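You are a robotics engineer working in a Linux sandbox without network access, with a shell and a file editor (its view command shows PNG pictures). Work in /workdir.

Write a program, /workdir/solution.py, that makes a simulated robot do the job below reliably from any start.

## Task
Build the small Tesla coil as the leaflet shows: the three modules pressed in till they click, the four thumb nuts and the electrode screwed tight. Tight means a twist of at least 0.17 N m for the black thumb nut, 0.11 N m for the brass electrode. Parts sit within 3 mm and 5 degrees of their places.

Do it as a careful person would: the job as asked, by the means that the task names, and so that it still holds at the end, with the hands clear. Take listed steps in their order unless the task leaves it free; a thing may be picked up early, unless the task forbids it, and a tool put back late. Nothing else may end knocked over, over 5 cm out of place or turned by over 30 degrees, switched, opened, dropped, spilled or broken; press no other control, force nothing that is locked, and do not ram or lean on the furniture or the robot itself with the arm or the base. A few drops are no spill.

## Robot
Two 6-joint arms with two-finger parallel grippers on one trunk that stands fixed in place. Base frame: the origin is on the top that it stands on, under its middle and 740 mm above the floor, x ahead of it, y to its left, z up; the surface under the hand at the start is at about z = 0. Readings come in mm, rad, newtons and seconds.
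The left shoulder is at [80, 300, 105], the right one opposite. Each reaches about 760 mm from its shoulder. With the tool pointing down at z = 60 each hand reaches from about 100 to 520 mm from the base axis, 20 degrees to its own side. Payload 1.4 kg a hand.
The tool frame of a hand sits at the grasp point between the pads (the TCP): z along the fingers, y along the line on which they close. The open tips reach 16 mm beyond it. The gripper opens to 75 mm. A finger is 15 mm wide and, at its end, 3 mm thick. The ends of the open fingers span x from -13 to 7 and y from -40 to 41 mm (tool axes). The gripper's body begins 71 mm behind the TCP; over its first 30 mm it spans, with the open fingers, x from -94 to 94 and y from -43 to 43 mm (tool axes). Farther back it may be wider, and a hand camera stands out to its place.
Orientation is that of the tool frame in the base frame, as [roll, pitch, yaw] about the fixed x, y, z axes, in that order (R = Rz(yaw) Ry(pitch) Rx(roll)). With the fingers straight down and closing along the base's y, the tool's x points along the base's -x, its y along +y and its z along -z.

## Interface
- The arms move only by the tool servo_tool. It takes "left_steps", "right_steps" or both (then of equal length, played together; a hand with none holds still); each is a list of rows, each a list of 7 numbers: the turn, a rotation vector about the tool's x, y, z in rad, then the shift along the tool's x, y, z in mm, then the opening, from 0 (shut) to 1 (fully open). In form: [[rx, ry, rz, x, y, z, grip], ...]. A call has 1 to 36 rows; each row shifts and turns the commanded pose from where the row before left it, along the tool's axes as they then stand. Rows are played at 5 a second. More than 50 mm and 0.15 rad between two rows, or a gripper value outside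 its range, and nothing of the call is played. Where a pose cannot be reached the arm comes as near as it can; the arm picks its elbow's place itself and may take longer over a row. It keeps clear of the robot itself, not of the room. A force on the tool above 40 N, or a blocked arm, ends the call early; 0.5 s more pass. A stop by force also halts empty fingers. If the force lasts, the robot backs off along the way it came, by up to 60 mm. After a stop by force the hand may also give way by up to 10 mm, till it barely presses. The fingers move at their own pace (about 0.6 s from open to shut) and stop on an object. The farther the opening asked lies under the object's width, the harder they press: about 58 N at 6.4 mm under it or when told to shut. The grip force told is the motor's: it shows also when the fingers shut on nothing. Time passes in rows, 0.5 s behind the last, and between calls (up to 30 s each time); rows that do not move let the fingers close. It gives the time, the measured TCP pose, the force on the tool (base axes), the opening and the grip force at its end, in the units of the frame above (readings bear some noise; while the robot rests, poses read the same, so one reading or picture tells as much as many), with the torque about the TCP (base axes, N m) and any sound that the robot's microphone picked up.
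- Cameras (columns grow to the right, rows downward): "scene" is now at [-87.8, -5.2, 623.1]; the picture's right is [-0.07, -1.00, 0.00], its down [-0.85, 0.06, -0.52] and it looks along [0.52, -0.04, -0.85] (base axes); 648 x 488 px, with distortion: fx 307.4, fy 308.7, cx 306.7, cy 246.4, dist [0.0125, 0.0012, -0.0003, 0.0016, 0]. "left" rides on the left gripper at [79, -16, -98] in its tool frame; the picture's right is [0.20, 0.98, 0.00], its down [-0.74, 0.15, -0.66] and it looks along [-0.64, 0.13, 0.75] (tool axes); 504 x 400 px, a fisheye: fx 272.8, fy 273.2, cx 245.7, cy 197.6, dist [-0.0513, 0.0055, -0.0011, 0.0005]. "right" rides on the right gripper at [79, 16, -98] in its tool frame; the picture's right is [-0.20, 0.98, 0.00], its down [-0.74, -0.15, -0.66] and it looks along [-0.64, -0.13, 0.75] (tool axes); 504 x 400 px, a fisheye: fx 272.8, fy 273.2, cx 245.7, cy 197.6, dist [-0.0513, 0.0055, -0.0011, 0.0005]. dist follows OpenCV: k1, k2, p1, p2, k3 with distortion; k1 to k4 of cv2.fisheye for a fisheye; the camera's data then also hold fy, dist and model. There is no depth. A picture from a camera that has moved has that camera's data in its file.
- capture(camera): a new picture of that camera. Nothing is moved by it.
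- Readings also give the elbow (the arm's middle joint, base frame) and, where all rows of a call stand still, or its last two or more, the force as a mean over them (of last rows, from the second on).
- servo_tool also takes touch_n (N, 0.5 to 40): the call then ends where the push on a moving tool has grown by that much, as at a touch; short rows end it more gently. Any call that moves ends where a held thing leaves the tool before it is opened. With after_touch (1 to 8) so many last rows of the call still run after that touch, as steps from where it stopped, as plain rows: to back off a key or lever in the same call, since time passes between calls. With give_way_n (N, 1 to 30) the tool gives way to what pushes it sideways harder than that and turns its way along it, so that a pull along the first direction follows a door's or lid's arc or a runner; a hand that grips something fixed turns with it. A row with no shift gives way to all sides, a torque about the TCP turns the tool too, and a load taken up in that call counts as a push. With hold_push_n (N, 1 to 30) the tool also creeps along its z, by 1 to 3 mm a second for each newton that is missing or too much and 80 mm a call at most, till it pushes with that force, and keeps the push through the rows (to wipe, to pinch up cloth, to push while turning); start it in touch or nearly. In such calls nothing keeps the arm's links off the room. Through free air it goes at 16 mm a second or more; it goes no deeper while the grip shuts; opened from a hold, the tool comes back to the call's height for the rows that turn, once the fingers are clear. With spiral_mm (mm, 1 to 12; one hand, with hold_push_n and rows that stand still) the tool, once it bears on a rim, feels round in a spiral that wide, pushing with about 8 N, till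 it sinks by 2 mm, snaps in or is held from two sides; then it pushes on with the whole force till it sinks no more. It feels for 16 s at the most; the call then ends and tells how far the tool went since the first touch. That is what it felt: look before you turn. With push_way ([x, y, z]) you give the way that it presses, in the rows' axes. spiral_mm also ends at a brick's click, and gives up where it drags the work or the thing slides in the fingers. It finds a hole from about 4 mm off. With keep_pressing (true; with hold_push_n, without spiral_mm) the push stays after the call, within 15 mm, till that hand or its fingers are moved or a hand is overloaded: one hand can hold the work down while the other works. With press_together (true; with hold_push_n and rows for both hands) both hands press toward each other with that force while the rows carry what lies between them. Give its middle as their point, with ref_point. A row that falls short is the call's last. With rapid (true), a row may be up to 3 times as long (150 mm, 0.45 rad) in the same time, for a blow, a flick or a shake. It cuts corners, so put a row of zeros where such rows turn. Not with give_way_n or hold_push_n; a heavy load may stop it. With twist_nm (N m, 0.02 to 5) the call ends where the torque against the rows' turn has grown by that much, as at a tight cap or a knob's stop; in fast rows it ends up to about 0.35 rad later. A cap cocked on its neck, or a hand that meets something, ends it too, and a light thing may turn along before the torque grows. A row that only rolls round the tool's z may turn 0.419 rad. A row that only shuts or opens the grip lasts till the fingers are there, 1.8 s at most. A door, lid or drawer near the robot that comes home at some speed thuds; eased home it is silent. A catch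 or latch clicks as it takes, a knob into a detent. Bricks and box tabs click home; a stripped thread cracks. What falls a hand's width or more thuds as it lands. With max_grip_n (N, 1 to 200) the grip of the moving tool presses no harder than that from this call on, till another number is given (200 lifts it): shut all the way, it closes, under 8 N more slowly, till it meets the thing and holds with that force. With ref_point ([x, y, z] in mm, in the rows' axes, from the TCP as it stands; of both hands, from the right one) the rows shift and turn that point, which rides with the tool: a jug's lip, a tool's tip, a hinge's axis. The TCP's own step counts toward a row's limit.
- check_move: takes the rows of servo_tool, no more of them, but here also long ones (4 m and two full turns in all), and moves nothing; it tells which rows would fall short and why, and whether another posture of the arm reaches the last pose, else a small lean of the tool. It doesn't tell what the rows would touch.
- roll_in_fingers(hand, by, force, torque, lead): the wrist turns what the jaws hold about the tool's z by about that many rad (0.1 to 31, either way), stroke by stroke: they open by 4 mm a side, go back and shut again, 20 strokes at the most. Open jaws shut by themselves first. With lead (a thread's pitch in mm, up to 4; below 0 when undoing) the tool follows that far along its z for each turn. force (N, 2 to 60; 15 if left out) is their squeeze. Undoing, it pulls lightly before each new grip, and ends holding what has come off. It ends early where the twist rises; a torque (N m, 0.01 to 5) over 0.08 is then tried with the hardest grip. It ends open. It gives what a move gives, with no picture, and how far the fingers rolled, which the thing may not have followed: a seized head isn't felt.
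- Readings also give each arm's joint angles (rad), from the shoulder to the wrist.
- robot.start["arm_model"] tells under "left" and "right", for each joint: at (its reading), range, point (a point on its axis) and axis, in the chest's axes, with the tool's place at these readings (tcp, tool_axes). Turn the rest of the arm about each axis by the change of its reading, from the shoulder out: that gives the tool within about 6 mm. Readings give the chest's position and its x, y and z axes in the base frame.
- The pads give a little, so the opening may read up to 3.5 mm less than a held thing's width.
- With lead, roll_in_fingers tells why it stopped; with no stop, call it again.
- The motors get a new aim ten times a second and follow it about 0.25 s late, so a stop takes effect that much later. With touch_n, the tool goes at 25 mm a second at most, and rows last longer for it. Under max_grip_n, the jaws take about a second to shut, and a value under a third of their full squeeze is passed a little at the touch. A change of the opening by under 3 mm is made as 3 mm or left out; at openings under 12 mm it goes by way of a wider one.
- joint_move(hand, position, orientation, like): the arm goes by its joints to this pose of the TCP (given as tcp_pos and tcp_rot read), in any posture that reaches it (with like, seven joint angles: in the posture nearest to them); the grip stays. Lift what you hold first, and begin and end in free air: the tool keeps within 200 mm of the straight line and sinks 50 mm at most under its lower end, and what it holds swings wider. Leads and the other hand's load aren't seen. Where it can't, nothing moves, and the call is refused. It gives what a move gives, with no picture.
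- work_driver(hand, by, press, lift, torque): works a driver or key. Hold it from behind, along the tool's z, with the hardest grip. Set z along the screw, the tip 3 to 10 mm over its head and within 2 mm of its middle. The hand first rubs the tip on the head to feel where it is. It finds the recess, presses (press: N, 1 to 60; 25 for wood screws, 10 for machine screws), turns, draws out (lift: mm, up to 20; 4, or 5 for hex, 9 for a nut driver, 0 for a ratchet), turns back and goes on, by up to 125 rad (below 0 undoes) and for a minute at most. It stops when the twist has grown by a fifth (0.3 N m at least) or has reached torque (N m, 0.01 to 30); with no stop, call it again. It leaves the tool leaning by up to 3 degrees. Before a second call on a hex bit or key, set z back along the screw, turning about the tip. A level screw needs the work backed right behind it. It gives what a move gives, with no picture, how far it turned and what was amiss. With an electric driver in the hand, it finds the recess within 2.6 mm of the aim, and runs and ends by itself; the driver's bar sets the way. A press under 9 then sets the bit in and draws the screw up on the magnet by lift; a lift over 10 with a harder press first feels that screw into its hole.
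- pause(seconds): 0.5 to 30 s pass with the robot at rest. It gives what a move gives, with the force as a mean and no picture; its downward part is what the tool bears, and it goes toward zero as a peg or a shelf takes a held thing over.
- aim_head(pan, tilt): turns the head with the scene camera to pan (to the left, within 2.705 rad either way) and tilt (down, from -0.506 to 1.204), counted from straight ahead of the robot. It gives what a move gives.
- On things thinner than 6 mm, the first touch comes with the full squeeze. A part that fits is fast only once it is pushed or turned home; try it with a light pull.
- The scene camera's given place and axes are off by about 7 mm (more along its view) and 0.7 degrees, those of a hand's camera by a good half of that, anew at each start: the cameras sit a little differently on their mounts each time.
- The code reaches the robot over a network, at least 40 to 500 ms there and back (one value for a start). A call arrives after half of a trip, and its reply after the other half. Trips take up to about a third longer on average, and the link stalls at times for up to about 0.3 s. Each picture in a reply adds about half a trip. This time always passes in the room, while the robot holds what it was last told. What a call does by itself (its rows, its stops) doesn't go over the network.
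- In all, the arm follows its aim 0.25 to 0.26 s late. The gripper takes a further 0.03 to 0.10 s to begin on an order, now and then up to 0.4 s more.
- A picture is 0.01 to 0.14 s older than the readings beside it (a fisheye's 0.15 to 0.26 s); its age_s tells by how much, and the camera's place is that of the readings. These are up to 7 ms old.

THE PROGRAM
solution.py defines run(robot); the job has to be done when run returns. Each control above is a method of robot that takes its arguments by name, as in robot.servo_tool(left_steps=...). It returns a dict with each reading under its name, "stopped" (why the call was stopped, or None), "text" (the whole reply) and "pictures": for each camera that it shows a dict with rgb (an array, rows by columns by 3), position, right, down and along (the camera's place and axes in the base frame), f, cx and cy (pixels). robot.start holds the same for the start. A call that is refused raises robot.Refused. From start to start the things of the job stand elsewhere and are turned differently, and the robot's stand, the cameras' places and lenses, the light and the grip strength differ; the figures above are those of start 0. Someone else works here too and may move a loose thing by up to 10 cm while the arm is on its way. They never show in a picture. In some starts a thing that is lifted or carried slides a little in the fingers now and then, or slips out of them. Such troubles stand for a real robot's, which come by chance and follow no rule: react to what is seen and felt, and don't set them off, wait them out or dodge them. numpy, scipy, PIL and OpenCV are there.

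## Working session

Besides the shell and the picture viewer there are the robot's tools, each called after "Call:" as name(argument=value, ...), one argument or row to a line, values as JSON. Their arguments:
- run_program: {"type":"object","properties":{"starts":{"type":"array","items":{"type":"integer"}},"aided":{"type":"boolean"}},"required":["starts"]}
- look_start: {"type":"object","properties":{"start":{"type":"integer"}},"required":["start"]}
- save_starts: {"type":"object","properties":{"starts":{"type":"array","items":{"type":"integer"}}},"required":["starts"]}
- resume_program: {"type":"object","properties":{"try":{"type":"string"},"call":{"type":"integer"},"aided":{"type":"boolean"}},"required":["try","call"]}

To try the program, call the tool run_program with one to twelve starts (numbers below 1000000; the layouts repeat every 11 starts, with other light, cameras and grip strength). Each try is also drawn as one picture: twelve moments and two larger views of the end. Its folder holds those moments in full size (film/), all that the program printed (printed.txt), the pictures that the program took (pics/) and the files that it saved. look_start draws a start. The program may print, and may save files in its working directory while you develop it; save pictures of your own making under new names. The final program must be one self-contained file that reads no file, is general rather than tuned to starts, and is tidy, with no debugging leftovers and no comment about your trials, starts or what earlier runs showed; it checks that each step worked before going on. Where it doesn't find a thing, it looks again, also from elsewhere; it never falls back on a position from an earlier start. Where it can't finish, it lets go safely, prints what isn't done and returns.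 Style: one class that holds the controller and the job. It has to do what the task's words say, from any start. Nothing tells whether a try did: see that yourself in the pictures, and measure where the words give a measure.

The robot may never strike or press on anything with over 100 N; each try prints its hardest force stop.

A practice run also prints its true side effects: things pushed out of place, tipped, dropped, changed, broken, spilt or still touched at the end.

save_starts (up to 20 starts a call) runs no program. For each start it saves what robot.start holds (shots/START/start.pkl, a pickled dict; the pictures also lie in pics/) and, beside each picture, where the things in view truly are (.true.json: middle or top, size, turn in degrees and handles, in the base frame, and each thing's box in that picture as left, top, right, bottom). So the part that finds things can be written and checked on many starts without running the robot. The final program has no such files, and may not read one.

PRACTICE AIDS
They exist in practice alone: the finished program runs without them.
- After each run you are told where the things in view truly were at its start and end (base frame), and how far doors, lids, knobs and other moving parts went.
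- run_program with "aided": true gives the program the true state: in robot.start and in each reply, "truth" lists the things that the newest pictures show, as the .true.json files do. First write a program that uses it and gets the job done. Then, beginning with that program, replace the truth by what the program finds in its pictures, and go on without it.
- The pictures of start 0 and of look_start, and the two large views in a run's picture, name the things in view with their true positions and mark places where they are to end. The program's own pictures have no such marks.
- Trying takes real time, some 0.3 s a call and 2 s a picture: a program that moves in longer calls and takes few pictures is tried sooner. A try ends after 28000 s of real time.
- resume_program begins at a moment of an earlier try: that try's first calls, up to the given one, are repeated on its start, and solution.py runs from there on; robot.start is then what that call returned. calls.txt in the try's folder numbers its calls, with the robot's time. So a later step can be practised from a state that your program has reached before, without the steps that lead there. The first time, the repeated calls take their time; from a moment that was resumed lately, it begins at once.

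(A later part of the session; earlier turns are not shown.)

```bash
cd /workdir; cat dev/src/b_parts.py dev/src/d_motion.py
```

```text
# ---------------------------------------------------------------- the kit

WHITE, GREY, BLACK, STEEL = (225, 225, 222), (140, 143, 152), (45, 45, 47), (270, 268, 262)
YELLOW, BLUE, RED, BROWN = (205, 170, 32), (45, 95, 195), (205, 55, 50), (135, 77, 52)
SLATE, BRASS, COPPER, WOOD = (70, 82, 112), (150, 120, 48), (240, 130, 60), (165, 130, 82)
MIRROR, CHROME = (95, 125, 105), (205, 205, 205)
RODS = [(74, 59), (-74, 59), (74, -59), (-74, -59)]
ROD_TOP, PLATE_TOP, SOCKET_FLOOR, SOCKET_RIM = 81.0, 14.0, 21.0, 27.5
SOCKETS = {"driver": (0, -34), "tank": (34, 16), "bridge": (-32, 16)}
PITCH = 1.0
PEGS = [(0, -75), (0, -25), (0, 25), (0, 75)]


def socket(name, length, width, colour):
    x, y = SOCKETS[name]
    walls = [box(x + side * (length / 2 - 1.35), y, 17, SOCKET_RIM, 2.7, width, colour) for side in (-1, 1)]
    walls += [box(x, y + side * (width / 2 - 1.35), 17, SOCKET_RIM, length, 2.7, colour) for side in (-1, 1)]
    return *walls, box(x, y, 17, SOCKET_FLOOR, length - 3, width - 3, tuple(0.7 * np.array(colour)))


def rod(z0, z1, radius, colour, x=0, y=0):
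    return Tube(x, y, z0, z1, radius, 0, colour)


def spot(z, radius, colour, x=0, y=0):
    """A hole as it looks from above."""
    return rod(z - 0.1, z + 0.05, radius, colour, x, y)


def kind(solids, colour, radius, height, turn=0.0, widths=(), band=(0, 0), count=1, pitch=0.0):
    """A kind of thing: its model; its main colour over that radius at that height; the turn after which it looks
    the same (0: round); its widths along x and y where it is gripped, and the heights between which that is."""
    return SimpleNamespace(body=shape(*solids, pitch=pitch), colour=colour, radius=radius, height=height, turn=turn,
                           widths=widths, tips=band[0], top=band[1], count=count)


KINDS = {
    "base": kind([box(0, 0, 4, PLATE_TOP, 180, 150, SLATE), box(0, 0, 13, 17.2, 124, 104, (35, 35, 35)),
                  box(0, -64, 13, 14.2, 56.6, 13.6, YELLOW), *socket("bridge", 52, 36, GREY),
                  *socket("tank", 46, 28, YELLOW), *socket("driver", 36, 26, BLUE),
                  *[rod(62, ROD_TOP, 2.9, STEEL, *at) for at in RODS],
                  *[rod(PLATE_TOP, 62, 2.9, (105, 130, 140), *at) for at in RODS]], SLATE, 100, 14, 2 * np.pi),
    "deck": kind([box(0, 0, 0, 5.2, 180, 150, BROWN), *[spot(5.2, 3.4, (35, 28, 22), *at) for at in RODS],
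                  rod(5, 11, 22.5, WHITE), rod(11, 31, 15.7, WHITE)], BROWN, 90, 5, np.pi, (31.4, 31.4), (13.5, 31)),
    "rack": kind([box(0, 0, 0, 10, 44, 200, WOOD), *[rod(10, 22, 2.6, WOOD, *at) for at in PEGS]], WOOD, 60, 10, np.pi),
    "toroid": kind([Ring(0, 0, 0, 28, 52, 24, CHROME), rod(13, 15, 24.5, CHROME), spot(15, 3.2, (10, 10, 10))],
                   (190, 190, 188), 50, 20, 0, (28, 28), (5, 15)),
    "secondary": kind([rod(0, 8.5, 18.7, WHITE), rod(8.5, 112, 18.7, COPPER), rod(112, 120.5, 18.7, WHITE),
                       rod(120.5, 144.5, 2.7, STEEL)], (170, 85, 30), 25, 60, 0, (37.5, 37.5), (78, 112)),
    "primary": kind([Tube(0, 0, 0, 34, 25.2, 22.9, WHITE), Tube(0, 0, 7, 27.6, 28.2, 25.2, RED)],
                    (150, 30, 30), 28, 17, 0, (56.5, 56.5), (11, 27.6)),
    "tank": kind([box(0, 0, 4, 34, 40, 22, YELLOW)], (190, 160, 25), 20, 22, np.pi, (40, 22), (17, 34)),
    "driver": kind([box(0, 0, 4, 26, 30, 20, BLUE)], (25, 70, 170), 16, 17, np.pi, (30, 20), (14, 26)),
    "bridge": kind([box(0, 0, 4, 14, 46, 30, (22, 22, 22)), box(0, 0, 14, 33.9, 45.9, 29.9, MIRROR),
                    *[box(x, 0, 33.8, 34, 1.6, 30, (200, 200, 200)) for x in (-22.2, 22.2)],
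                    *[box(x, 0, 33.8, 33.95, 3.95, 30, (15, 15, 15)) for x in (-19.42, 19.42)],
                    box(0, 0, 33.8, 34, 34.9, 30, (120, 120, 120))], (110, 112, 115), 22, 26, np.pi, (46, 30), (17, 34), pitch=5.55),
    "insulator": kind([rod(0, 48, 9, WHITE), spot(48, 3.2, (50, 48, 45))], (190, 190, 185), 11, 30, 0, (18, 18), (28, 48), 4),
    "electrode": kind([rod(0, 23.6, 8.8, BRASS), rod(23.6, 38, 1.9, (220, 165, 45)), rod(38, 42.5, 4, (220, 165, 45))],
                      (115, 90, 22), 11, 17, 0, (18, 18), (11, 23.6)),
    "collar": kind([rod(0, 12, 11, BRASS), spot(12, 3.7, (30, 25, 10))], (140, 108, 28), 11, 9, 0, (22, 22), (1.5, 12)),
    "nut": kind([rod(0, 13.2, 12.1, (58, 58, 60)), spot(13.2, 2.9, (8, 8, 8))], (40, 40, 42), 13, 9, 0, (24.4, 24.4), (3.5, 13.2), 4),
    "leaflet": kind([wedge(0, (-210, 210, -96, 96), 265, (-210, 210, -1, 1), (330, 328, 315))], (205, 203, 195), 130, 130, np.pi),
}
NAMES = ["leaflet"] + [name if spec.count == 1 else f"{name} {k + 1}"
                       for name, spec in KINDS.items() if name != "leaflet" for k in range(spec.count)]


def kind_of(name):
    return name.split()[0]


def alike(name, pose):
    """The poses in which a thing looks as it does in this one."""
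    return [pose @ flat(0, 0, 0, spin) for spin in np.arange(0, 6.28, KINDS[kind_of(name)].turn or np.pi / 12)]


def spun_like(name, pose, model):
    """Of all poses in which a thing looks as it does in this one, that nearest to the model."""
    turn, spin = KINDS[kind_of(name)].turn, yaw_of(inverse(pose) @ model)
    return pose @ flat(0, 0, 0, turn * round(spin / turn) if turn else spin)


# A seat: where a kind of thing goes on its parent; how far over it the foot meets the parent; how far over it the
# thing rests before it is screwed down, and the twist to which that is done.
Seat = namedtuple("Seat", "kind parent local entry thread twist", defaults=(0.0, 0.0))
SEATS = [
    *[Seat(name, "base", flat(*at, 17.6), 10) for name, at in SOCKETS.items()],
    *[Seat("insulator", "base", flat(*at, PLATE_TOP), ROD_TOP - PLATE_TOP) for at in RODS],
    Seat("deck", "base", flat(0, 0, 62), ROD_TOP - 62),
    *[Seat("nut", "base", flat(*at, 67), ROD_TOP - 67, 6, 0.34) for at in RODS],
    Seat("primary", "deck", flat(0, 0, 5.2), 25.8),
    Seat("secondary", "deck", flat(0, 0, 11), 20),
    Seat("collar", "secondary", flat(0, 0, 120.5), 24),
    Seat("toroid", "secondary", flat(0, 0, 119.5), 12),
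    Seat("electrode", "secondary", flat(0, 0, 134.5), 10, 4, 0.22),
]

# ---------------------------------------------------------------- the robot

HANDS = ("left", "right")
DOWN = frame(turn=(0, np.pi, 0))
FULL_OPENING, FINGER_LENGTH = 75.0, 17.5


@lru_cache(200)
def fingers(opening):
    """The two fingers in the tool's frame, with the gripper's body behind them."""
    solids = [wedge(-101, (-94, 12, -80, 80), -62, (-70, 8, -80, 80), UNSEEN)]
    for side in (-1, 1):
        tip, knuckle, middle, root = [
            (x0, 5.5, *sorted((side * (opening / 2 + inner), side * (opening / 2 + outer))))
            for x0, inner, outer in ((-6.1, 0, 3.26), (-22.9, 0.36, 4.66), (-54.5, 2.6, 18.8), (-70, 4, 30))]
        solids += [wedge(-2.8, knuckle, 16, tip, BLACK), wedge(-38, middle, -2.8, knuckle, BLACK),
                   wedge(-62, root, -38, middle, UNSEEN)]
    return shape(*solids)


def wrist_and_camera(side):
    """What else a hand can bump with, in the tool's frame."""
    return shape(rod(-200, -100, 38, UNSEEN, -44), box(85, -17 * side, -125, -86, 40, 36, UNSEEN),
                 box(30, -12 * side, -135, -105, 80, 26, UNSEEN))


def tool_turn(yaw, lean):
    """Fingers down and closing along y, then leant toward x, then turned about the vertical."""
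    return flat(0, 0, 0, yaw) @ frame(turn=(0, -lean, 0)) @ DOWN


def read_arm(model, chest):
    """Link lengths and joint ranges of an arm, for the angles of arm_angles."""
    joints = [0, 1, 3, 4, 5, 6]
    points, axes = np.array(model["point"])[joints] + chest, np.array(model["axis"])[joints]
    tool = np.eye(4)
    tool[:3, :3], tool[:3, 3] = np.array(model["tool_axes"]).T, np.array(model["tcp"]) + chest
    wrist = points[5] + axes[5] * (axes[5] @ (points[4] - points[5]))
    arm = SimpleNamespace(foot=np.r_[points[0, :2], points[1, 2]], offset=np.hypot(*(points[1] - points[0])[:2]),
                          upper=np.linalg.norm(points[2] - points[1]), fore=np.linalg.norm(points[3] - points[2]),
                          drop=np.linalg.norm(wrist - points[3]), wrist=carry(inverse(tool), wrist))
    angles = arm_angles(arm, tool)
    signs = np.sign([axis @ link[:3, k] for axis, link, k in zip(axes, arm_links(arm, angles), JOINT_AXES)])
    ends = (np.array(model["range"])[joints] - np.array(model["at"])[joints, None]) * signs[:, None] + angles[:, None]
    arm.low, arm.high = ends.min(1), ends.max(1)
    return arm


JOINT_AXES = (2, 1, 1, 1, 0, 2)


def arm_links(arm, angles):
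    """The frames at the six joints and the tool's frame; at zero angles the arm points straight up."""
    shifts = (arm.foot, (arm.offset, 0, 0), (0, 0, arm.upper), (0, 0, arm.fore), (0, 0, arm.drop), (0, 0, 0))
    links = [np.eye(4)]
    for shift, axis, angle in zip(shifts, JOINT_AXES, angles):
        links.append(links[-1] @ frame(shift, np.eye(3)[axis] * angle))
    return links[1:] + [links[-1] @ frame(-arm.wrist)]


def arm_angles(arm, tool):
    """The joint angles (elbow up) that give a tool pose; the elbow's is 0 where the arm is too short."""
    wrist = carry(tool, arm.wrist) - arm.foot
    swing = np.arctan2(wrist[1], wrist[0])
    turned = flat(0, 0, 0, -swing)[:3, :3] @ tool[:3, :3]
    pitch = np.arctan2(turned[0, 2], turned[2, 2]) % (2 * np.pi)
    tilt, roll = -np.arcsin(np.clip(turned[1, 2], -1, 1)), np.arctan2(turned[1, 0], turned[1, 1])
    out, up = np.hypot(*wrist[:2]) - arm.offset - arm.drop * np.sin(pitch), wrist[2] - arm.drop * np.cos(pitch)
    elbow = np.arccos(np.clip((out * out + up * up - arm.upper ** 2 - arm.fore ** 2) / (2 * arm.upper * arm.fore), -1, 1))
    shoulder = np.arctan2(out, up) - np.arctan2(arm.fore * np.sin(elbow), arm.upper + arm.fore * np.cos(elbow))
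    return np.array([swing, shoulder, elbow, pitch - shoulder - elbow, tilt, roll])


def joint_room(arm, angles):
    """How far the nearest joint is from its end, or the elbow from being stretched."""
    return min((angles - arm.low).min(), (arm.high - angles).min(), (angles[2] - 0.3) / 2)


MAST = shape(rod(0, 12, 57, UNSEEN), box(0, 0, 0, 50, 76, 76, UNSEEN),
             wedge(50, (-30, 32, -28, 28), 420, (-140, -92, -22, 22), UNSEEN))
COLUMN = shape(rod(0, 90, 40, UNSEEN), rod(90, 160, 50, UNSEEN), box(0, 0, 0, 6, 76, 204, UNSEEN))
UPPER_ARM = shape(rod(-25, 300, 40, UNSEEN))
FOREARM = shape(box(-20, 0, -35, 270, 100, 76, UNSEEN))
WRIST = shape(box(-10, 0, -40, 110, 130, 84, UNSEEN))
TABLE_TOP = shape(box(300, 0, -60, 0, 1400, 2000, UNSEEN))
JOINT_LEVERS = np.array((350, 350, 350, 220, 180, 100))
RESTS = [(280, 300, 420, 0, 1.35), (230, 160, 420, -0.7, 1.35), (250, 345, 420, 0.2, 1.35)]  # x, y, z, yaw, lean
OUTLOOKS = [(-0.9, 0), (0, 0), (0.9, 0), (-1.3, -1.2), (0.3, -1.4), (-0.3, 1.4), (1.2, 1.2)]  # an arm's swing and its hand's roll
HOVER, STAND_OFF = 22.0, 55.0


# A grip: the tool's pose in the thing's frame, the width gripped, the opening with which to come, and a cost.
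Grip = namedtuple("Grip", "tool width opening cost")


def ring_grips():
    """Grips across the toroid's tube, tilted so that the outer finger gets under it and the inner clears the plate."""
    for side, tilt, lean in product((-1, 1), np.radians((20, 26)), np.radians((-10, 0, 10, 20, 30))):
        turn = frame(turn=(side * tilt, 0, 0)) @ tool_turn(0, lean)
        overlap = min((14 * abs(turn[2, 1]) - 6 * abs(turn[2, 0]) - 1.2) / -turn[2, 2], 4)
        yield Grip(flat(0, -38 * side, 14) @ turn @ flat(0, 0, overlap - FINGER_LENGTH), 28, 41, 4 / overlap + abs(lean))


@cache
def grips(kind_name):
    """The ways to hold a kind of thing."""
    if kind_name == "toroid":
        return list(ring_grips())
    spec, found = KINDS[kind_name], []
    yaws = np.arange(0, np.pi, np.pi / (6 if kind_name == "deck" else 2)) if spec.turn else [0.0]
    for yaw, lean in product(yaws, np.radians((-24, -12, 0, 10, 20, 30, 40))):
        height = spec.tips + FINGER_LENGTH * np.cos(lean) + 6 * abs(np.sin(lean))
        touch = (16 + np.clip((height - spec.top) / np.cos(lean), -16, 12)) / 2  # the middle of the pads' touch, along z
        width = spec.widths[int(abs(np.cos(yaw)) > 0.7)]
        found.append(Grip(flat(0, 0, height, yaw) @ flat(-touch * np.sin(lean), 0) @ tool_turn(0, lean), width,
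                          min(width + 22, FULL_OPENING), 2 * abs(lean) + 0.3 * (width > min(spec.widths))))
    return found

    # ------------------------------------------------------------ moving

    def command(self, control, **arguments):
        """Calls the robot and keeps its readings."""
        before = {hand: self.reading(hand) for hand in HANDS}
        reply = getattr(self.robot, control)(**arguments)
        self.readings.update(reply)
        for hand in HANDS:
            self.let_wobble(hand, span(gap(self.reading(hand), before[hand])))
            self.arms[hand].fingers = fingers(round(self.readings[hand + "_width"], 1))
            name = self.arms[hand].held
            if name and self.readings[hand + "_width"] < min(KINDS[kind_of(name)].widths) / 2:
                self.arms[hand].held = None
                self.hand_over(name, None)
                self.things[name].lost = True
                raise Setback(f"the {name} slipped out of the fingers")
        return reply

    def rows(self, hand, readings, pace):
        """Servo rows that lead through the given readings by at most pace mm each."""
        rows, last = [], self.reading(hand)
        for reading in readings:
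            origin, step = last, gap(reading, last)
            count = int(max(np.linalg.norm(step[:3]) / pace, np.linalg.norm(step[3:]) * 330 / pace)) + 1
            for k in range(1, count + 1):
                pose = nudge(origin, step * k / count)
                local, last = inverse(last) @ pose, pose
                rows.append([*map(float, turn_of(local)), *map(float, local[:3, 3]), self.arms[hand].opening / FULL_OPENING])
        return rows

    def follow(self, hand, readings, pace=40.0, **options):
        """Moves a hand through the given readings; ends early where the robot stops."""
        rows = self.rows(hand, readings, pace)
        for first in range(0, len(rows), 36):
            reply = self.command("servo_tool", **{hand + "_steps": rows[first:first + 36]}, **options)
            if reply["stopped"]:
                break
        return reply

    def glide(self, hand, pose, pace=20.0, **options):
        """Moves the tool straight to a true pose."""
        return self.follow(hand, [self.reading_for(hand, pose)], pace, **options)

    def settle(self, hand, pose, tolerance, **options):
        """Glides to a true pose and corrects what friction leaves of the way."""
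        for _ in range(3):
            if span(gap(pose, self.pose(hand)) * (1, 1, 0.4, 0.3, 0.3, 0.3)) < tolerance:
                return
            reply = self.glide(hand, pose, 15.0, **options)
            if reply["stopped"]:
                raise Setback(f"the {hand} hand met something")
            if any("out of reach" in key for key in reply) and span(gap(pose, self.pose(hand))) > 4:
                self.barred.append((hand, self.angles(hand, pose)))
                raise Setback(f"the {hand} hand cannot reach there")

    def set_opening(self, hand, opening, **options):
        self.arms[hand].opening = float(np.clip(opening, 0, FULL_OPENING))
        return self.command("servo_tool", **{hand + "_steps": [[0.0] * 6 + [self.arms[hand].opening / FULL_OPENING]]}, **options)

    def angles(self, hand, pose=None):
        """The joint angles as read now, or for a true tool pose."""
        return arm_angles(self.arms[hand], self.reading(hand) if pose is None else self.reading_for(hand, pose))

    def obstacles(self, hand, leave_out=()):
        """All that a hand must keep clear of, as (shape, pose, extra distance)."""
        other = HANDS[hand == "left"]
        robot = self.arm_bodies(other) + [(self.arms[other].bulk, self.pose(other))]
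        things = [(self.body(name), self.pose(name), 0) for name in self.parts() + [other + " fingers"]
                  if name not in leave_out and name != self.arms[hand].held]
        return things + [(MAST, np.eye(4), 5)] + [(*body, 20) for body in robot]

    def clearance(self, hand, angles, obstacles, opening, load=None):
        """The least distances of an arm at these angles from anything and from itself; a load is (shape, pose in the tool)."""
        reading = arm_links(self.arms[hand], angles)[-1]
        tool = self.arm_error(hand, reading)[0] @ reading
        column, upper, *links = self.arm_bodies(hand, angles)
        front = [(fingers(round(opening)), tool), (self.arms[hand].bulk, tool)] + ([(load[0], tool @ load[1])] if load else [])
        least = from_itself = min(distance_between(*body, *own, 60) for body in front for own in (column, upper))
        middles = np.array([carry(pose, body.middle) for body, pose, _ in obstacles])
        reaches = np.array([body.reach + extra for body, _, extra in obstacles])
        for body, pose in front + links + [upper]:
            for k in np.flatnonzero(np.linalg.norm(middles - carry(pose, body.middle), axis=1) - reaches - body.reach < least):
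                other, other_pose, extra = obstacles[k]
                least = min(least, distance_between(body, pose, other, other_pose, max(least, 0) + extra) - extra)
        return least, from_itself

    def travel(self, hand, pose):
        """Takes the tool to a true pose through free air, by way of other postures where need be."""
        arm, obstacles = self.arms[hand], self.obstacles(hand) + [(TABLE_TOP, np.eye(4), 0)]
        load = (self.body(arm.held), self.things[arm.held].local) if arm.held else None
        opening = self.readings[hand + "_width"] if arm.held else max(self.readings[hand + "_width"], arm.opening)
        ends = [self.angles(hand), self.angles(hand, pose)]
        tight = [(arm_links(arm, end)[-1], self.clearance(hand, end, obstacles, opening, load)[0]) for end in ends]

        @cache
        def leg(first, second):
            """The readings along a straight way of the joints, or None if it comes too near to anything."""
            first, second = np.array(first), np.array(second)
            count = int(np.abs((second - first) * JOINT_LEVERS).sum() / 30) + 2
            postures = first + np.linspace(0, 1, count)[1:, None] * (second - first)
            readings = [arm_links(arm, angles)[-1] for angles in postures]
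            for k in np.random.default_rng(0).permutation(count - 1):
                margin = min(24, *[room - 2 + span(gap(readings[k], end)) / 6 for end, room in tight])
                if self.clearance(hand, postures[k], obstacles, opening, load)[0] < margin:
                    return None
            return readings

        for way in self.ways(hand, *ends):
            legs = list(takewhile(bool, (leg(tuple(first), tuple(second)) for first, second in zip(way, way[1:]))))
            if len(legs) == len(way) - 1:
                reply = self.follow(hand, thinned(legs), 35.0 if arm.held else 45.0)
                if reply["stopped"] or span(gap(pose, self.pose(hand))) > 25:
                    raise Setback(f"the {hand} hand did not get through")
                return
        raise Setback(f"the {hand} hand has no free way")

    def ways(self, hand, start, end):
        """Lists of joint angles from start to end, the shortest first."""
        arm, random = self.arms[hand], np.random.default_rng(0)
        yield [start, end]

        def lifted(angles, count):
            tool = arm_links(arm, angles)[-1]
            across = np.cross(unit((tool[:3, 3] - arm.foot) * (1, 1, 0)), (0, 0, 1))
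            for rise, lean in random.uniform((10, 0), (190, 0.7), (count, 2)):
                step = np.r_[random.normal(size=2) * rise / 3, rise, lean * across * random.uniform()]
                via = arm_angles(arm, nudge(tool, step))
                if joint_room(arm, via) > 0.04:
                    yield via

        ways = [[start, via, end] for share in (0, 0.25, 0.5, 0.75, 1) for via in lifted(start + share * (end - start), 30)]
        ways += [[start, *vias, end] for vias in product(islice(lifted(start, 200), 14), islice(lifted(end, 200), 14))]
        yield from sorted(ways, key=lambda way: np.linalg.norm(np.diff(way, axis=0) * JOINT_LEVERS, axis=1).sum())

    def rest_pose(self, hand, place=RESTS[0]):
        x, y, z, yaw, lean = place
        side = 1 if hand == "left" else -1
        return flat(x, side * y, z) @ tool_turn(side * yaw, lean)

    def park(self, hand):
        if span(gap(self.rest_pose(hand), self.pose(hand))) > 40:
            self.travel(hand, self.rest_pose(hand))
```

```bash
cd /workdir; cat dev/src/c_filter.py
```

```text
# An arm's errors: a shift and a turn at each joint, the joints' sag under gravity, and a passing wobble of the tool.
JOINT_ERRORS = np.array([(1.5, 1.5, 1.0, 0.012, 0.015, 0.02)] + [(0.6, 0.6, 0.8, 0.003, 0.003, 0.003)] * 5)
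JOINT_ERRORS[np.arange(1, 6), 3 + np.array(JOINT_AXES[1:])] = 0.015, 0.015, 0.03, 0.05, 0.06
SAG = np.array([0.001, 0.002, 0.002, 0.008, 0.008, 0.001])
WOBBLE = np.array([0.5, 0.5, 0.5, 0.002, 0.002, 0.002])
LINK_WEIGHTS = (14.0, 10.0, 7.0, 9.0)


class Setback(Exception):
    """A step did not go as planned and may be tried again."""


class CoilBuilder:
    """The controller and the job."""

    def __init__(self, robot):
        self.robot = robot
        self.readings = dict(robot.start)
        chest = np.array(robot.start["chest position"])
        self.arms = {hand: read_arm(robot.start["arm_model"][hand], chest) for hand in HANDS}
        self.covariance = np.zeros((0, 0))
        self.things, self.filled, self.barred = {}, {}, []
        for hand, side in zip(HANDS, (1, -1)):
            arm = self.arms[hand]
            arm.errors = np.zeros(48)
            arm.slot = self.new_slot(np.r_[JOINT_ERRORS.ravel(), SAG, WOBBLE])
            arm.opening, arm.held, arm.bulk = FULL_OPENING, None, wrist_and_camera(side)
            arm.fingers = fingers(self.readings[hand + "_width"])
            mount = inverse(self.reading(hand)) @ make_view(robot.start["pictures"][hand]).pose
            self.add(hand + " camera", None, hand, mount, (3.5, 3.5, 3.5, 0.005, 0.005, 0.005))
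            self.add(hand + " fingers", None, hand, np.eye(4), np.zeros(6))
        self.add("scene camera", None, None, make_view(robot.start["pictures"]["scene"]).pose, (5, 5, 5, 0.008, 0.008, 0.008))
        for name in NAMES:
            self.add(name, kind_of(name), None, np.eye(4), np.zeros(6))
            self.things[name].lost = True
        for k, peg in enumerate(PEGS):
            self.add(f"insulator {k + 1}", "insulator", "rack", flat(*peg, 10), (0.4, 0.4, 0.1, 0.004, 0.004, 0))

    # ------------------------------------------------------------ what is where

    def new_slot(self, sigmas):
        size = len(self.covariance)
        self.covariance = np.pad(self.covariance, (0, len(sigmas)))
        self.covariance[size:, size:] = np.diag(np.square(sigmas))
        return slice(size, size + len(sigmas))

    def add(self, name, kind_name, parent, local, sigmas):
        """Enters a thing, or enters it afresh, with its pose in the frame of its parent (None: the room)."""
        slot = self.things[name].slot if name in self.things else self.new_slot(sigmas)
        self.covariance[slot, :], self.covariance[:, slot] = 0, 0
        self.covariance[slot, slot] = np.diag(np.square(sigmas))
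        self.things[name] = SimpleNamespace(kind=kind_name, parent=parent, local=local, slot=slot, lost=False)

    def loosen(self, name, sigmas):
        """Allows for a thing having moved a little."""
        slot = self.things[name].slot
        self.covariance[slot, slot] += np.diag(np.square(sigmas))

    def hand_over(self, name, parent):
        """Lets a thing ride with another parent from now on, and keeps what is known of its pose."""
        thing = self.things[name]
        pose, above = self.pose(name), self.pose(parent)
        change = np.kron(np.eye(2), above[:3, :3].T) @ self.relative_slope(name, parent)
        transfer = np.eye(len(self.covariance))
        transfer[thing.slot] = change
        self.covariance = transfer @ self.covariance @ transfer.T
        thing.parent, thing.local = parent, inverse(above) @ pose

    def reading(self, hand):
        turn = Rotation.from_euler("xyz", self.readings[hand + "_tcp_rot"]).as_rotvec()
        return frame(self.readings[hand + "_tcp_pos"], turn)

    def arm_error(self, hand, reading):
        """The transform from a tool pose as read to the true one, and its slope by the arm's errors."""
        arm = self.arms[hand]
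        links = arm_links(arm, arm_angles(arm, reading))
        places = [link[:3, 3] for link in links]
        masses = ((places[1] + places[2]) / 2, (places[2] + places[3]) / 2, places[3], carry(reading, (-44, 0, -110)))
        error, slope = np.eye(4), np.zeros((6, 48))
        for j, link in enumerate(links[:6] + [reading]):
            turn = link[:3, :3]
            lever = np.block([[turn, cross_matrix(link[:3, 3]) @ turn], [np.zeros((3, 3)), turn]])
            own = slice(6 * j, 6 * j + 6) if j < 6 else slice(42, 48)
            step, slope[:, own] = arm.errors[own].copy(), lever
            if j < 6:
                moment = sum(weight * (mass - places[j]) for weight, mass, last in zip(LINK_WEIGHTS, masses, (1, 2, 3, 5))
                             if last >= j) / 1000
                torque = turn[:, JOINT_AXES[j]] @ (-moment[1], moment[0], 0)
                step[3 + JOINT_AXES[j]] += arm.errors[36 + j] * torque
                slope[:, 36 + j] = lever[:, 3 + JOINT_AXES[j]] * torque
            error = error @ link @ frame(step[:3], step[3:]) @ inverse(link)
        return error, slope

    def reading_for(self, hand, pose):
        """What the arm reads when its tool truly has this pose."""
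        reading = pose
        for _ in range(3):
            reading = inverse(self.arm_error(hand, reading)[0]) @ pose
        return reading

    def pose(self, name):
        if name is None:
            return np.eye(4)
        if name in HANDS:
            arm = self.arms[name]
            key = (*self.readings[name + "_tcp_pos"], *self.readings[name + "_tcp_rot"], *arm.errors)
            if getattr(arm, "key", None) != key:
                arm.key, (error, arm.slope) = key, self.arm_error(name, self.reading(name))
                arm.pose = error @ self.reading(name)
            return arm.pose
        return self.pose(self.things[name].parent) @ self.things[name].local

    def slope(self, name):
        """How a thing moves (as a twist about the room's origin) with each unknown of the filter."""
        if name is None or name in HANDS:
            slope = np.zeros((6, len(self.covariance)))
            if name:
                self.pose(name)
                slope[:, self.arms[name].slot] = self.arms[name].slope
            return slope
        thing = self.things[name]
        slope, turn = self.slope(thing.parent), self.pose(thing.parent)[:3, :3]
        slope[:, thing.slot] += np.block([[turn, cross_matrix(self.pose(name)[:3, 3]) @ turn], [np.zeros((3, 3)), turn]])
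        return slope

    def relative_slope(self, name, other):
        """The same for the step (as nudge takes it) by which a thing moves against another."""
        slope = self.slope(name) - self.slope(other)
        slope[:3] -= cross_matrix(self.pose(name)[:3, 3]) @ slope[3:]
        return slope

    def learn(self, slope, matrix, vector, floor):
        """Takes in evidence on slope @ unknowns, given as an information matrix and vector, plus noise floor."""
        lever = self.covariance @ slope.T
        mixer = np.linalg.inv(np.eye(len(vector)) + matrix @ (slope @ lever + np.diag(np.square(floor))))
        change = lever @ mixer @ vector
        self.covariance -= lever @ mixer @ matrix @ lever.T
        self.covariance = (self.covariance + self.covariance.T) / 2
        for arm in self.arms.values():
            arm.errors += change[arm.slot]
        for thing in self.things.values():
            thing.local = nudge(thing.local, change[thing.slot])

    def let_wobble(self, hand, travelled):
        """The passing part of an arm's error is the less known the farther the arm has gone."""
        arm, kept = self.arms[hand], np.exp(-travelled / 80)
        slot = slice(arm.slot.stop - 6, arm.slot.stop)
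        arm.errors[42:] *= kept
        self.covariance[slot, :] *= kept
        self.covariance[:, slot] *= kept
        self.covariance[slot, slot] += np.diag((1 - kept * kept) * WOBBLE ** 2)

    # ------------------------------------------------------------ seeing

    def bottom(self, name):
        """The thing on the table or in a hand on which this one stands, or itself."""
        parent = self.things[name].parent
        return self.bottom(parent) if parent in NAMES else name

    def parts(self, kind_name=None):
        """The names of the things whose places are known."""
        return [name for name in NAMES if kind_name in (None, kind_of(name))
                and not self.things[name].lost and not self.things[self.bottom(name)].lost]

    def pile(self, name):
        """The solids of a thing and of all that stands on it."""
        above = [other for other, thing in self.things.items() if thing.parent == name and not thing.lost]
        return [*self.body(name).solids] + [placed(solid, self.things[other].local) for other in above for solid in self.pile(other)]

    def body(self, name):
        thing = self.things[name]
        return KINDS[thing.kind].body if thing.kind else self.arms[thing.parent].fingers

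    def arm_bodies(self, hand, angles=None):
        """An arm's column and links, without the hand, as (shape, pose)."""
        arm = self.arms[hand]
        links = arm_links(arm, arm_angles(arm, self.reading(hand)) if angles is None else angles)
        return [(COLUMN, frame(arm.foot * (1, 1, 0))), (UPPER_ARM, links[1]), (FOREARM, links[2]), (WRIST, links[3])]

    def scene(self, camera):
        """All that stands in a camera's view, as (shape, pose), and the names of its first entries."""
        names = [hand + " fingers" for hand in HANDS] + self.parts()
        scene = [(self.body(name), self.pose(name)) for name in names] + [(MAST, np.eye(4))]
        for hand in HANDS:
            if hand != camera:
                scene += self.arm_bodies(hand) + [(self.arms[hand].bulk, self.pose(hand))]
        return scene, names

    def capture(self, camera):
        return make_view(self.robot.capture(camera=camera)["pictures"][camera])

    def sight(self, view, camera, name):
        """Fits one thing to a picture and learns from it. True: seen; False: not there; None: out of sight."""
        scene, names = self.scene(camera)
        eye, slope = self.pose(camera + " camera"), self.relative_slope(name, camera + " camera")
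        body, pose = scene[names.index(name)]
        pixel = np.linalg.norm(carry(pose, body.middle) - eye[:3, 3]) / view.focal[0]
        floor = pixel * np.r_[0.2, 0.2, 0.2, np.full(3, 0.15 / body.reach)]
        fit = fit_body(view, eye, scene, names.index(name), slope @ self.covariance @ slope.T + np.diag(floor ** 2))
        self.last_fit = fit
        if fit is None or fit.count < 14:
            return None
        if fit.match < 0.25 or fit.strain > 6:
            return False
        self.learn(slope, fit.matrix, fit.vector, floor)
        return True

    def likely_places(self, view, camera, clutter, spec):
        """Where a patch of a kind's size has its colour and stands apart, best first."""
        cell = 4.0
        xs, ys = (np.arange(low, high, cell) for low, high in WORK_AREA.T)
        grid = np.stack([*np.meshgrid(xs, ys, indexing="ij"), np.full((len(xs), len(ys)), spec.height)], -1)
        seen = read_at(clutter, project(view, carry(inverse(self.pose(camera + " camera")), grid)))
        likeness = seen[..., 3] * np.exp(-((seen[..., :3] - tint(np.array(spec.colour))) ** 2).sum(-1) / (2 * 0.25 ** 2))
        inner, outer, around = (cv2.GaussianBlur(image, (0, 0), k * spec.radius / cell)
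                                for image, k in ((likeness, 0.55), (likeness, 1.3), (seen[..., 3], 2.0)))
        score, places = (inner - 0.8 * outer) * (1 - around) ** 2, []
        while len(places) < 5 and score.max() > (places[0][0] / 4 if places else 0.01):
            i, j = np.unravel_index(score.argmax(), score.shape)
            places.append((score[i, j], xs[i], ys[j]))
            score[np.hypot(grid[..., 0] - xs[i], grid[..., 1] - ys[j]) < 1.2 * spec.radius] = 0
        return [place[1:] for place in places]

    def candidates(self, view, camera, clutter, kind_name):
        """Poses in which a picture may show a kind of thing standing on the table, as (score, kind, pose)."""
        spec, eye = KINDS[kind_name], self.pose(camera + " camera")
        body = shape(*self.pile(kind_name)) if kind_name in ("rack", "base") else spec.body
        scene, names = self.scene(camera)
        sigmas = np.array([2 + spec.radius / 4, 2 + spec.radius / 4, 0, 0, 0, 0.13 if spec.turn else 0])
        facing = yaw_of(self.pose("base")) if "base" in names else -np.pi / 2
        yaws = facing + (np.arange(-spec.turn / 2 + 0.17, spec.turn / 2, 0.35) if spec.turn else np.zeros(1))
        found = []
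        for x, y in self.likely_places(view, camera, clutter, spec):
            rough = sorted((cover(view, eye, clutter, body, flat(x, y, 0, yaw), sigmas) for yaw in yaws), key=lambda hit: -hit[0])
            for score, pose in rough[:4]:
                if score > 0.2:
                    score, pose = cover(view, eye, clutter, body, pose, sigmas / 2)
                    fit = fit_body(view, eye, scene + [(body, pose)], len(scene), np.diag(np.minimum(sigmas, 8) ** 2 / 4))
                    if fit and fit.count > 8:
                        found.append((score * (0.3 + fit.match), kind_name, nudge(pose, fit.step)))
        return found

    def search(self, view, camera, names):
        """Looks all over a picture for things that stand on the table and enters those that it finds."""
        clutter = clutter_of(view, self.pose(camera + " camera"), self.scene(camera)[0])
        found = [hit for kind_name in dict.fromkeys(map(kind_of, names)) for hit in self.candidates(view, camera, clutter, kind_name)]
        self.scores = {}
        for score, kind_name, pose in sorted(found, key=lambda hit: -hit[0]):
            spec, (scene, known) = KINDS[kind_name], self.scene(camera)
            name = next((name for name in names if kind_of(name) == kind_name and name not in known), None)
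            if name and score > 0.22 and all(distance_between(spec.body, pose, *other) > (-3 if k < len(known) else 8)
                                             for k, other in enumerate(scene)):
                self.add(name, kind_name, None, pose, (10, 10, 0.1, 0.001, 0.001, 0.1 if spec.turn else 0))
                self.scores[name] = score
                self.sight(view, camera, name)

    def search_leaflet(self, view):
        """Finds the leaflet by its foot and lower sides, where paper borders on the table's green."""
        along, up = np.linspace(-195, 195, 14), np.linspace(10, 110, 7)
        inner, outer = (np.vstack([np.c_[along, np.full((14, 2), foot)]] + [np.c_[0 * up + x, 0.36 * up - 96, up] for x in (-side, side)])
                        for foot, side in (((-93, 8), 202), ((-106, 0), 218)))
        green = greenness(cv2.blur(view.rgb, (3, 3))).astype(np.float32)
        best, to_camera = flat(580, 0, 0, -np.pi / 2), inverse(self.pose("scene camera"))
        for scale, count in ((1, 9000), (0.25, 2000), (0.06, 1000)):
            poses = nudged_many(best, np.random.default_rng(0).normal(size=(count, 6)) * scale * (70, 140, 0, 0, 0, 0.25))
            inside, outside = (read_at(green, project(view, carry_many(to_camera @ poses, points)))[..., 0] for points in (inner, outer))
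            score = (outside * (1 - inside)).mean(1)
            best = poses[score.argmax()]
        if score.max() > 0.5:
            self.add("leaflet", "leaflet", None, best, (6, 6, 0.1, 0.001, 0.001, 0.03))

    def look(self, camera, *names):
        """Takes a picture and learns from all that is in it. Tells for each name what sight tells."""
        view = self.capture(camera)
        eye = self.pose(camera + " camera")[:3, 3]
        marks = [name for name in self.parts() if name not in names and name != "leaflet" and self.things[name].parent not in HANDS and name != "bridge"]
        marks.sort(key=lambda name: np.linalg.norm(self.pose(name)[:3, 3] - eye) / np.sqrt(self.body(name).reach))
        if camera in HANDS and not self.arms[camera].held:
            self.sight(view, camera, camera + " fingers")
        seen = {name: self.sight(view, camera, name) for name in names}
        for name in marks[:6]:
            seen[name] = self.sight(view, camera, name)
        self.view = view
        return seen
```

```bash
cd /workdir; sed -n 40,125p runs/027_start1/log.txt | grep -v LOOK | cut -c1-250
```

```text
#279 t539 servo r 1  d [0.0 0.4 -0.3][-0.1 0.1 0.1] miss [0.0 0.4 -0.3] F [0 -2 -2] M [0.02 0.01 0.04] w 31.6 g 0.0 
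#280 t541 servo r 4 {'rapid': True} d [7.6 -5.8 3.6][-0.3 -6.3 81.4] miss [0.7 0.3 0.2] F [-2 -1 -2] M [0.06 -0.03 0.00] w 31.6 g 0.1 
#281 t541 TRUE est [-0.3 -0.0 4.1] [([252.0, -180.0, 232.0], 97.0, 0), ([252.0, -181.0, 206.0], -25.0, 0), ([252.0, -180.0, 145.0], -96.0, 0)]
#282 t543 servo r 1 {'max_grip_n': 35} d [-0.9 -0.2 -0.4][0.0 0.2 0.4] miss [-0.9 -0.2 -0.4] F [-2 0 0] M [0.07 -0.08 0.02] w 16.7 g 30.7 
#283 t545 servo r 5 {'rapid': True, 'twist_nm': 0.183} d [-6.2 5.5 -2.9][-0.1 6.4 -81.9] miss [-0.2 -0.5 0.3] F [-2 -3 1] M [0.16 -0.12 0.06] w 16.7 g 31.0 
#284 t546 servo r 1  d [0.3 0.3 -0.4][0.2 -0.3 -0.0] miss [0.3 0.3 -0.4] F [2 0 3] M [-0.01 0.02 0.06] w 31.6 g 0.1 
#285 t547 servo r 4 {'rapid': True} d [7.0 -6.1 3.9][-0.4 -6.6 81.9] miss [1.1 -0.5 0.6] F [-2 1 -3] M [-0.01 -0.02 -0.07] w 31.6 g 0.0 
#286 t547 TRUE est [-0.3 -0.0 4.0] [([253.0, -180.0, 232.0], 14.0, 0), ([253.0, -181.0, 206.0], -25.0, 0), ([252.0, -180.0, 145.0], -96.0, 0)]
#287 t550 servo r 1 {'max_grip_n': 35} d [-0.4 0.9 0.1][-0.0 0.2 0.0] miss [-0.4 0.9 0.1] F [0 -0 1] M [-0.01 0.01 0.03] w 16.7 g 31.3 
#288 t551 servo r 5 {'rapid': True, 'twist_nm': 0.183} d [-6.3 4.6 -3.2][0.3 5.6 -81.2] miss [0.7 -0.3 0.9] F [0 -0 2] M [-0.06 0.03 0.07] w 16.7 g 30.9 
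#289 t552 servo r 1  d [0.4 -0.1 -0.3][0.2 0.1 -0.3] miss [0.4 -0.1 -0.3] F [-0 -0 -0] M [0.01 -0.06 0.05] w 31.9 g 0.1 
#290 t554 servo r 4 {'rapid': True} d [4.7 -5.0 2.2][0.0 -5.1 81.4] miss [-0.7 -0.1 -0.4] F [-2 0 -3] M [-0.04 0.01 -0.03] w 31.9 g 0.1 
#291 t554 TRUE est [-0.2 -0.0 3.7] [([253.0, -180.0, 232.0], -67.0, 0), ([253.0, -181.0, 206.0], -25.0, 0), ([252.0, -180.0, 145.0], -97.0, 0)]
#292 t556 servo r 1 {'max_grip_n': 35} d [0.9 -0.7 -0.1][-0.2 -0.2 0.2] miss [0.9 -0.7 -0.1] F [-3 0 0] M [0.02 -0.09 -0.03] w 17.1 g 30.7 
#293 t558 servo r 5 {'rapid': True, 'twist_nm': 0.183} d [-7.9 6.2 -2.9][0.1 5.4 -81.9] miss [-1.2 0.2 -0.0] F [-0 -3 0] M [0.20 0.02 0.02] w 17.1 g 30.4 
#294 t559 servo r 1  d [-0.4 -0.1 0.4][-0.1 0.0 -0.1] miss [-0.4 -0.1 0.4] F [0 -0 0] M [0.00 0.00 0.01] w 31.9 g 0.1 
#295 t561 servo r 4 {'rapid': True} d [9.0 -5.2 2.4][0.3 -5.7 81.9] miss [0.8 0.1 -0.4] F [-2 1 -4] M [-0.03 -0.05 -0.03] w 31.9 g 0.0 
#296 t561 TRUE est [-0.3 0.0 3.6] [([252.0, -180.0, 231.0], -149.0, 0), ([252.0, -181.0, 206.0], -25.0, 0), ([252.0, -180.0, 145.0], -97.0, 0)]
#297 t563 servo r 1 {'max_grip_n': 35} d [-0.8 0.8 -0.2][-0.0 0.3 0.2] miss [-0.8 0.8 -0.2] F [0 -1 1] M [0.00 0.01 -0.03] w 17.1 g 30.9 
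#298 t564 servo r 5 {'rapid': True, 'twist_nm': 0.183} d [-6.5 4.1 -3.0][-0.3 5.2 -82.2] miss [0.2 -0.4 -0.0] F [1 -2 1] M [0.06 0.10 0.06] w 17.1 g 31.0 
#299 t566 servo r 1  d [0.0 -0.1 0.0][0.0 0.0 0.0] miss [0.0 -0.1 0.0] F [-1 -0 -0] M [0.01 0.00 -0.02] w 31.9 g 0.1 
#300 t567 servo r 4 {'rapid': True} d [7.3 -4.7 3.7][-0.0 -5.4 81.8] miss [0.8 0.3 0.3] F [-3 0 -3] M [-0.02 -0.02 -0.06] w 31.9 g 0.0 
#301 t567 TRUE est [-0.3 0.1 3.4] [([252.0, -180.0, 231.0], 129.0, 0), ([251.0, -181.0, 206.0], -25.0, 0), ([252.0, -180.0, 145.0], -97.0, 0)]
#302 t569 servo r 1 {'max_grip_n': 35} d [-0.9 0.5 0.0][0.0 0.2 0.0] miss [-0.9 0.5 0.0] F [-0 -0 1] M [0.00 0.05 0.05] w 16.7 g 30.8 
#303 t571 servo r 5 {'rapid': True, 'twist_nm': 0.183} d [-5.9 4.1 -3.4][-0.3 5.2 -81.5] miss [0.7 -1.0 0.6] F [0 -3 0] M [0.15 -0.09 0.08] w 16.7 g 30.8 
#304 t572 servo r 1  d [-0.9 1.1 -0.5][0.1 -0.0 -0.2] miss [-0.9 1.1 -0.5] F [2 0 1] M [0.00 0.00 0.02] w 31.9 g 0.0 
#305 t574 servo r 4 {'rapid': True} d [7.2 -6.9 3.3][-0.3 -5.0 82.0] miss [0.3 -0.9 -0.1] F [-2 -0 -3] M [0.04 -0.06 -0.04] w 31.9 g 0.1 
#306 t574 TRUE est [-0.3 0.2 3.1] [([252.0, -180.0, 231.0], 47.0, 0), ([252.0, -181.0, 206.0], -25.0, 0), ([252.0, -180.0, 145.0], -97.0, 0)]
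#307 t576 servo r 1 {'max_grip_n': 35} d [-0.4 0.1 -0.5][0.1 0.0 -0.1] miss [-0.4 0.1 -0.5] F [-1 -0 1] M [0.01 0.00 0.02] w 16.7 g 31.0 
#308 t578 servo r 5 {'rapid': True, 'twist_nm': 0.183} d [-7.3 6.4 -2.4][-0.2 5.3 -81.8] miss [-1.0 -0.5 0.6] F [1 -4 -1] M [0.33 0.05 0.05] w 16.7 g 30.5 
#309 t579 servo r 1  d [0.5 -0.5 0.1][0.1 -0.0 -0.2] miss [0.5 -0.5 0.1] F [-1 0 -1] M [-0.04 0.02 -0.02] w 31.6 g 0.0 
#310 t580 servo r 4 {'rapid': True} d [7.9 -4.2 2.4][0.1 -6.0 81.8] miss [1.0 0.8 -0.2] F [-2 -1 -2] M [-0.02 -0.01 -0.02] w 31.6 g 0.2 
#311 t580 TRUE est [-0.3 0.2 2.9] [([252.0, -180.0, 231.0], -34.0, 0), ([252.0, -181.0, 206.0], -25.0, 0), ([252.0, -180.0, 145.0], -97.0, 0)]
#312 t582 servo r 1 {'max_grip_n': 35} d [-0.3 0.1 -0.1][0.2 0.2 0.2] miss [-0.3 0.1 -0.1] F [0 0 -0] M [0.02 -0.01 0.02] w 16.4 g 30.7 
#313 t584 servo r 5 {'rapid': True, 'twist_nm': 0.183} d [-7.0 4.6 -3.1][-0.1 5.6 -82.2] miss [0.1 -0.2 0.1] F [0 -4 -0] M [0.34 0.07 0.10] w 16.4 g 30.8 
#314 t585 servo r 1  d [0.1 0.4 -0.3][-0.0 0.1 -0.0] miss [0.1 0.4 -0.3] F [0 -3 -2] M [0.00 -0.02 0.01] w 32.5 g 0.1 
#315 t587 servo r 4 {'rapid': True} d [6.9 -5.6 3.9][-0.1 -5.4 82.0] miss [0.7 0.3 0.4] F [-2 -1 -3] M [0.03 0.00 -0.03] w 32.5 g 0.1 
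#316 t587 TRUE est [-0.3 0.3 2.6] [([252.0, -180.0, 231.0], -116.0, 0), ([252.0, -181.0, 206.0], -25.0, 0), ([252.0, -180.0, 145.0], -97.0, 0)]
#317 t589 servo r 1 {'max_grip_n': 35} d [-0.7 -0.4 -0.3][0.2 0.2 0.2] miss [-0.7 -0.4 -0.3] F [-0 -0 0] M [0.01 -0.01 -0.03] w 16.7 g 30.2 
#318 t590 servo r 5 {'rapid': True, 'twist_nm': 0.183} d [-6.5 5.3 -3.2][-0.3 5.4 -81.9] miss [-0.2 -0.8 0.6] F [-1 -4 0] M [0.20 -0.05 0.07] w 16.7 g 30.1 
#319 t592 servo r 1  d [-0.3 0.9 0.1][-0.0 -0.0 0.1] miss [-0.3 0.9 0.1] F [-0 -1 -1] M [-0.01 -0.02 0.00] w 31.6 g 0.0 
#320 t593 servo r 4 {'rapid': True} d [6.9 -5.9 2.5][0.1 -5.9 81.7] miss [0.2 0.1 -0.2] F [-2 0 -3] M [-0.02 -0.03 -0.07] w 31.6 g 0.0 
#321 t593 TRUE est [-0.3 0.3 2.5] [([252.0, -180.0, 230.0], 161.0, 0), ([252.0, -181.0, 206.0], -25.0, 0), ([252.0, -180.0, 145.0], -97.0, 0)]
#322 t595 servo r 1 {'max_grip_n': 35} d [0.0 0.0 -0.3][0.0 0.4 0.1] miss [0.0 0.0 -0.3] F [1 -0 -1] M [0.06 0.04 0.00] w 17.1 g 30.7 
#323 t597 servo r 5 {'rapid': True, 'twist_nm': 0.183} d [-6.8 4.9 -3.2][-0.4 5.5 -82.2] miss [-0.2 -0.3 -0.3] F [-1 -4 0] M [0.24 0.04 0.04] w 17.1 g 30.5 
#324 t598 servo r 1  d [0.8 -0.3 1.0][0.2 0.1 -0.2] miss [0.8 -0.3 1.0] F [-1 -0 -3] M [0.02 -0.03 -0.04] w 31.9 g 0.1 
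#325 t600 servo r 4 {'rapid': True} d [5.7 -5.1 1.7][-0.3 -5.7 82.6] miss [-0.2 -0.4 -0.8] F [-2 -0 -3] M [-0.04 -0.06 -0.03] w 31.9 g 0.0 
#326 t600 TRUE est [-0.3 0.4 2.2] [([252.0, -180.0, 230.0], 78.0, 0), ([252.0, -181.0, 206.0], -25.0, 0), ([252.0, -180.0, 145.0], -97.0, 0)]
#327 t602 servo r 1 {'max_grip_n': 35} d [-0.4 0.8 0.1][-0.0 0.4 0.3] miss [-0.4 0.8 0.1] F [0 0 -0] M [0.07 0.05 0.02] w 17.1 g 30.6 
#328 t604 servo r 5 {'rapid': True, 'twist_nm': 0.183} d [-6.0 4.7 -3.1][-0.2 5.5 -82.7] miss [0.1 -0.4 -0.0] F [0 -0 -0] M [0.05 -0.04 -0.01] w 17.1 g 30.1 
#329 t605 servo r 1  d [0.1 -0.4 0.2][-0.0 -0.1 -0.2] miss [0.1 -0.4 0.2] F [-0 0 -1] M [0.01 0.01 0.00] w 31.9 g 0.1 
#330 t606 servo r 4 {'rapid': True} d [6.2 -4.7 3.6][0.3 -6.1 82.5] miss [-0.3 0.1 0.3] F [-2 0 -2] M [-0.03 -0.04 -0.05] w 31.9 g 0.1 
#331 t606 TRUE est [-0.2 0.3 2.0] [([252.0, -180.0, 230.0], -4.0, 0), ([252.0, -181.0, 206.0], -25.0, 0), ([252.0, -181.0, 145.0], -97.0, 0)]
#332 t608 servo r 1 {'max_grip_n': 35} d [-0.2 0.5 -0.3][-0.1 0.2 0.0] miss [-0.2 0.5 -0.3] F [1 -0 -0] M [0.03 0.06 0.03] w 16.7 g 29.7 
#333 t610 servo r 5 {'rapid': True, 'twist_nm': 0.183} d [-5.3 4.3 -3.1][-0.4 6.1 -81.9] miss [0.9 -0.5 0.5] F [0 -3 -1] M [-0.05 0.03 0.07] w 16.7 g 30.2 
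#334 t611 servo r 1  d [-0.6 0.7 0.1][-0.0 -0.0 0.2] miss [-0.6 0.7 0.1] F [2 -0 0] M [0.02 0.01 0.01] w 31.6 g 0.0 
#335 t613 servo r 4 {'rapid': True} d [6.9 -5.8 2.6][0.3 -6.1 81.1] miss [0.5 -0.2 -0.2] F [-0 1 1] M [-0.03 -0.06 -0.01] w 31.6 g 0.1 
#336 t613 TRUE est [-0.2 0.4 1.8] [([252.0, -180.0, 230.0], -86.0, 0), ([252.0, -181.0, 206.0], -25.0, 0), ([252.0, -181.0, 145.0], -97.0, 0)]
#337 t615 servo r 1 {'max_grip_n': 35} d [-0.5 0.8 -0.2][0.2 -0.1 0.1] miss [-0.5 0.8 -0.2] F [-1 1 -1] M [0.02 0.06 0.02] w 16.4 g 31.2 
#338 t617 servo r 5 {'rapid': True, 'twist_nm': 0.183} d [-6.2 4.3 -2.9][-0.5 6.1 -81.2] miss [0.6 -0.4 0.1] F [0 -4 -0] M [0.27 -0.13 0.19] w 16.4 g 31.2 
#339 t618 servo r 1  d [0.0 0.0 0.0][0.1 0.1 -0.3] miss [0.0 0.0 0.0] F [0 -0 0] M [0.02 0.01 0.02] w 31.6 g 0.0 
#340 t620 servo r 4 {'rapid': True} d [6.4 -5.8 3.3][0.1 -5.8 81.6] miss [0.1 -0.9 0.2] F [-3 -0 -4] M [-0.06 -0.03 -0.07] w 31.6 g 0.1 
#341 t620 TRUE est [-0.1 0.3 1.5] [([252.0, -180.0, 229.0], -167.0, 0), ([252.0, -181.0, 206.0], -25.0, 0), ([252.0, -180.0, 145.0], -97.0, 0)]
#342 t622 servo r 1 {'max_grip_n': 35} d [-0.4 0.4 0.2][0.1 0.1 0.1] miss [-0.4 0.4 0.2] F [-0 -0 -0] M [0.00 0.00 0.01] w 16.7 g 30.9 
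#343 t624 servo r 5 {'rapid': True, 'twist_nm': 0.183} d [-2.3 3.9 -0.6][0.6 3.0 -46.6] miss [4.1 -2.3 3.4] F [1 2 2] M [0.08 0.00 -0.17] w 16.4 g 29.1 {'stopped': 'stopped in row 5 (right hand): the torque grew by the amount asked; the commanded pos
#344 t625 servo r 1  d [-0.5 -0.2 -0.1][0.0 -0.2 0.3] miss [-0.5 -0.2 -0.1] F [-1 1 1] M [-0.01 -0.02 -0.06] w 32.5 g 0.1 
#345 t626 servo r 3 {'rapid': True} d [3.8 -3.2 0.2][-0.8 -3.0 46.5] miss [0.8 0.0 0.1] F [-1 1 -2] M [-0.05 -0.06 -0.01] w 32.5 g 0.0 
#346 t626 TRUE est [-0.2 0.4 1.5] [([252.0, -180.0, 229.0], -169.0, 0), ([251.0, -181.0, 206.0], -26.0, 0), ([252.0, -180.0, 145.0], -98.0, 0)]
#347 t628 servo r 1 {'max_grip_n': 200} d [-0.6 0.4 -0.1][0.1 0.4 0.2] miss [-0.6 0.4 -0.1] F [-2 1 1] M [-0.02 -0.13 -0.02] w 16.4 g 52.1 
#348 t629 servo r 24 {'rapid': True, 'twist_nm': 0.22} d [-0.6 -0.1 -0.2][0.3 -0.3 -0.7] miss [2.9 -1.8 0.2] F [-2 1 0] M [0.03 -0.03 -0.07] w 16.4 g 51.8 {'stopped': 'stopped in row 3 (right hand): the torque grew by the amount asked; the commanded 
#349 t630 servo r 1  d [0.3 0.0 -0.1][-0.1 -0.1 0.2] miss [0.3 0.0 -0.1] F [0 -1 -1] M [0.00 -0.01 -0.01] w 32.5 g 0.1 
```

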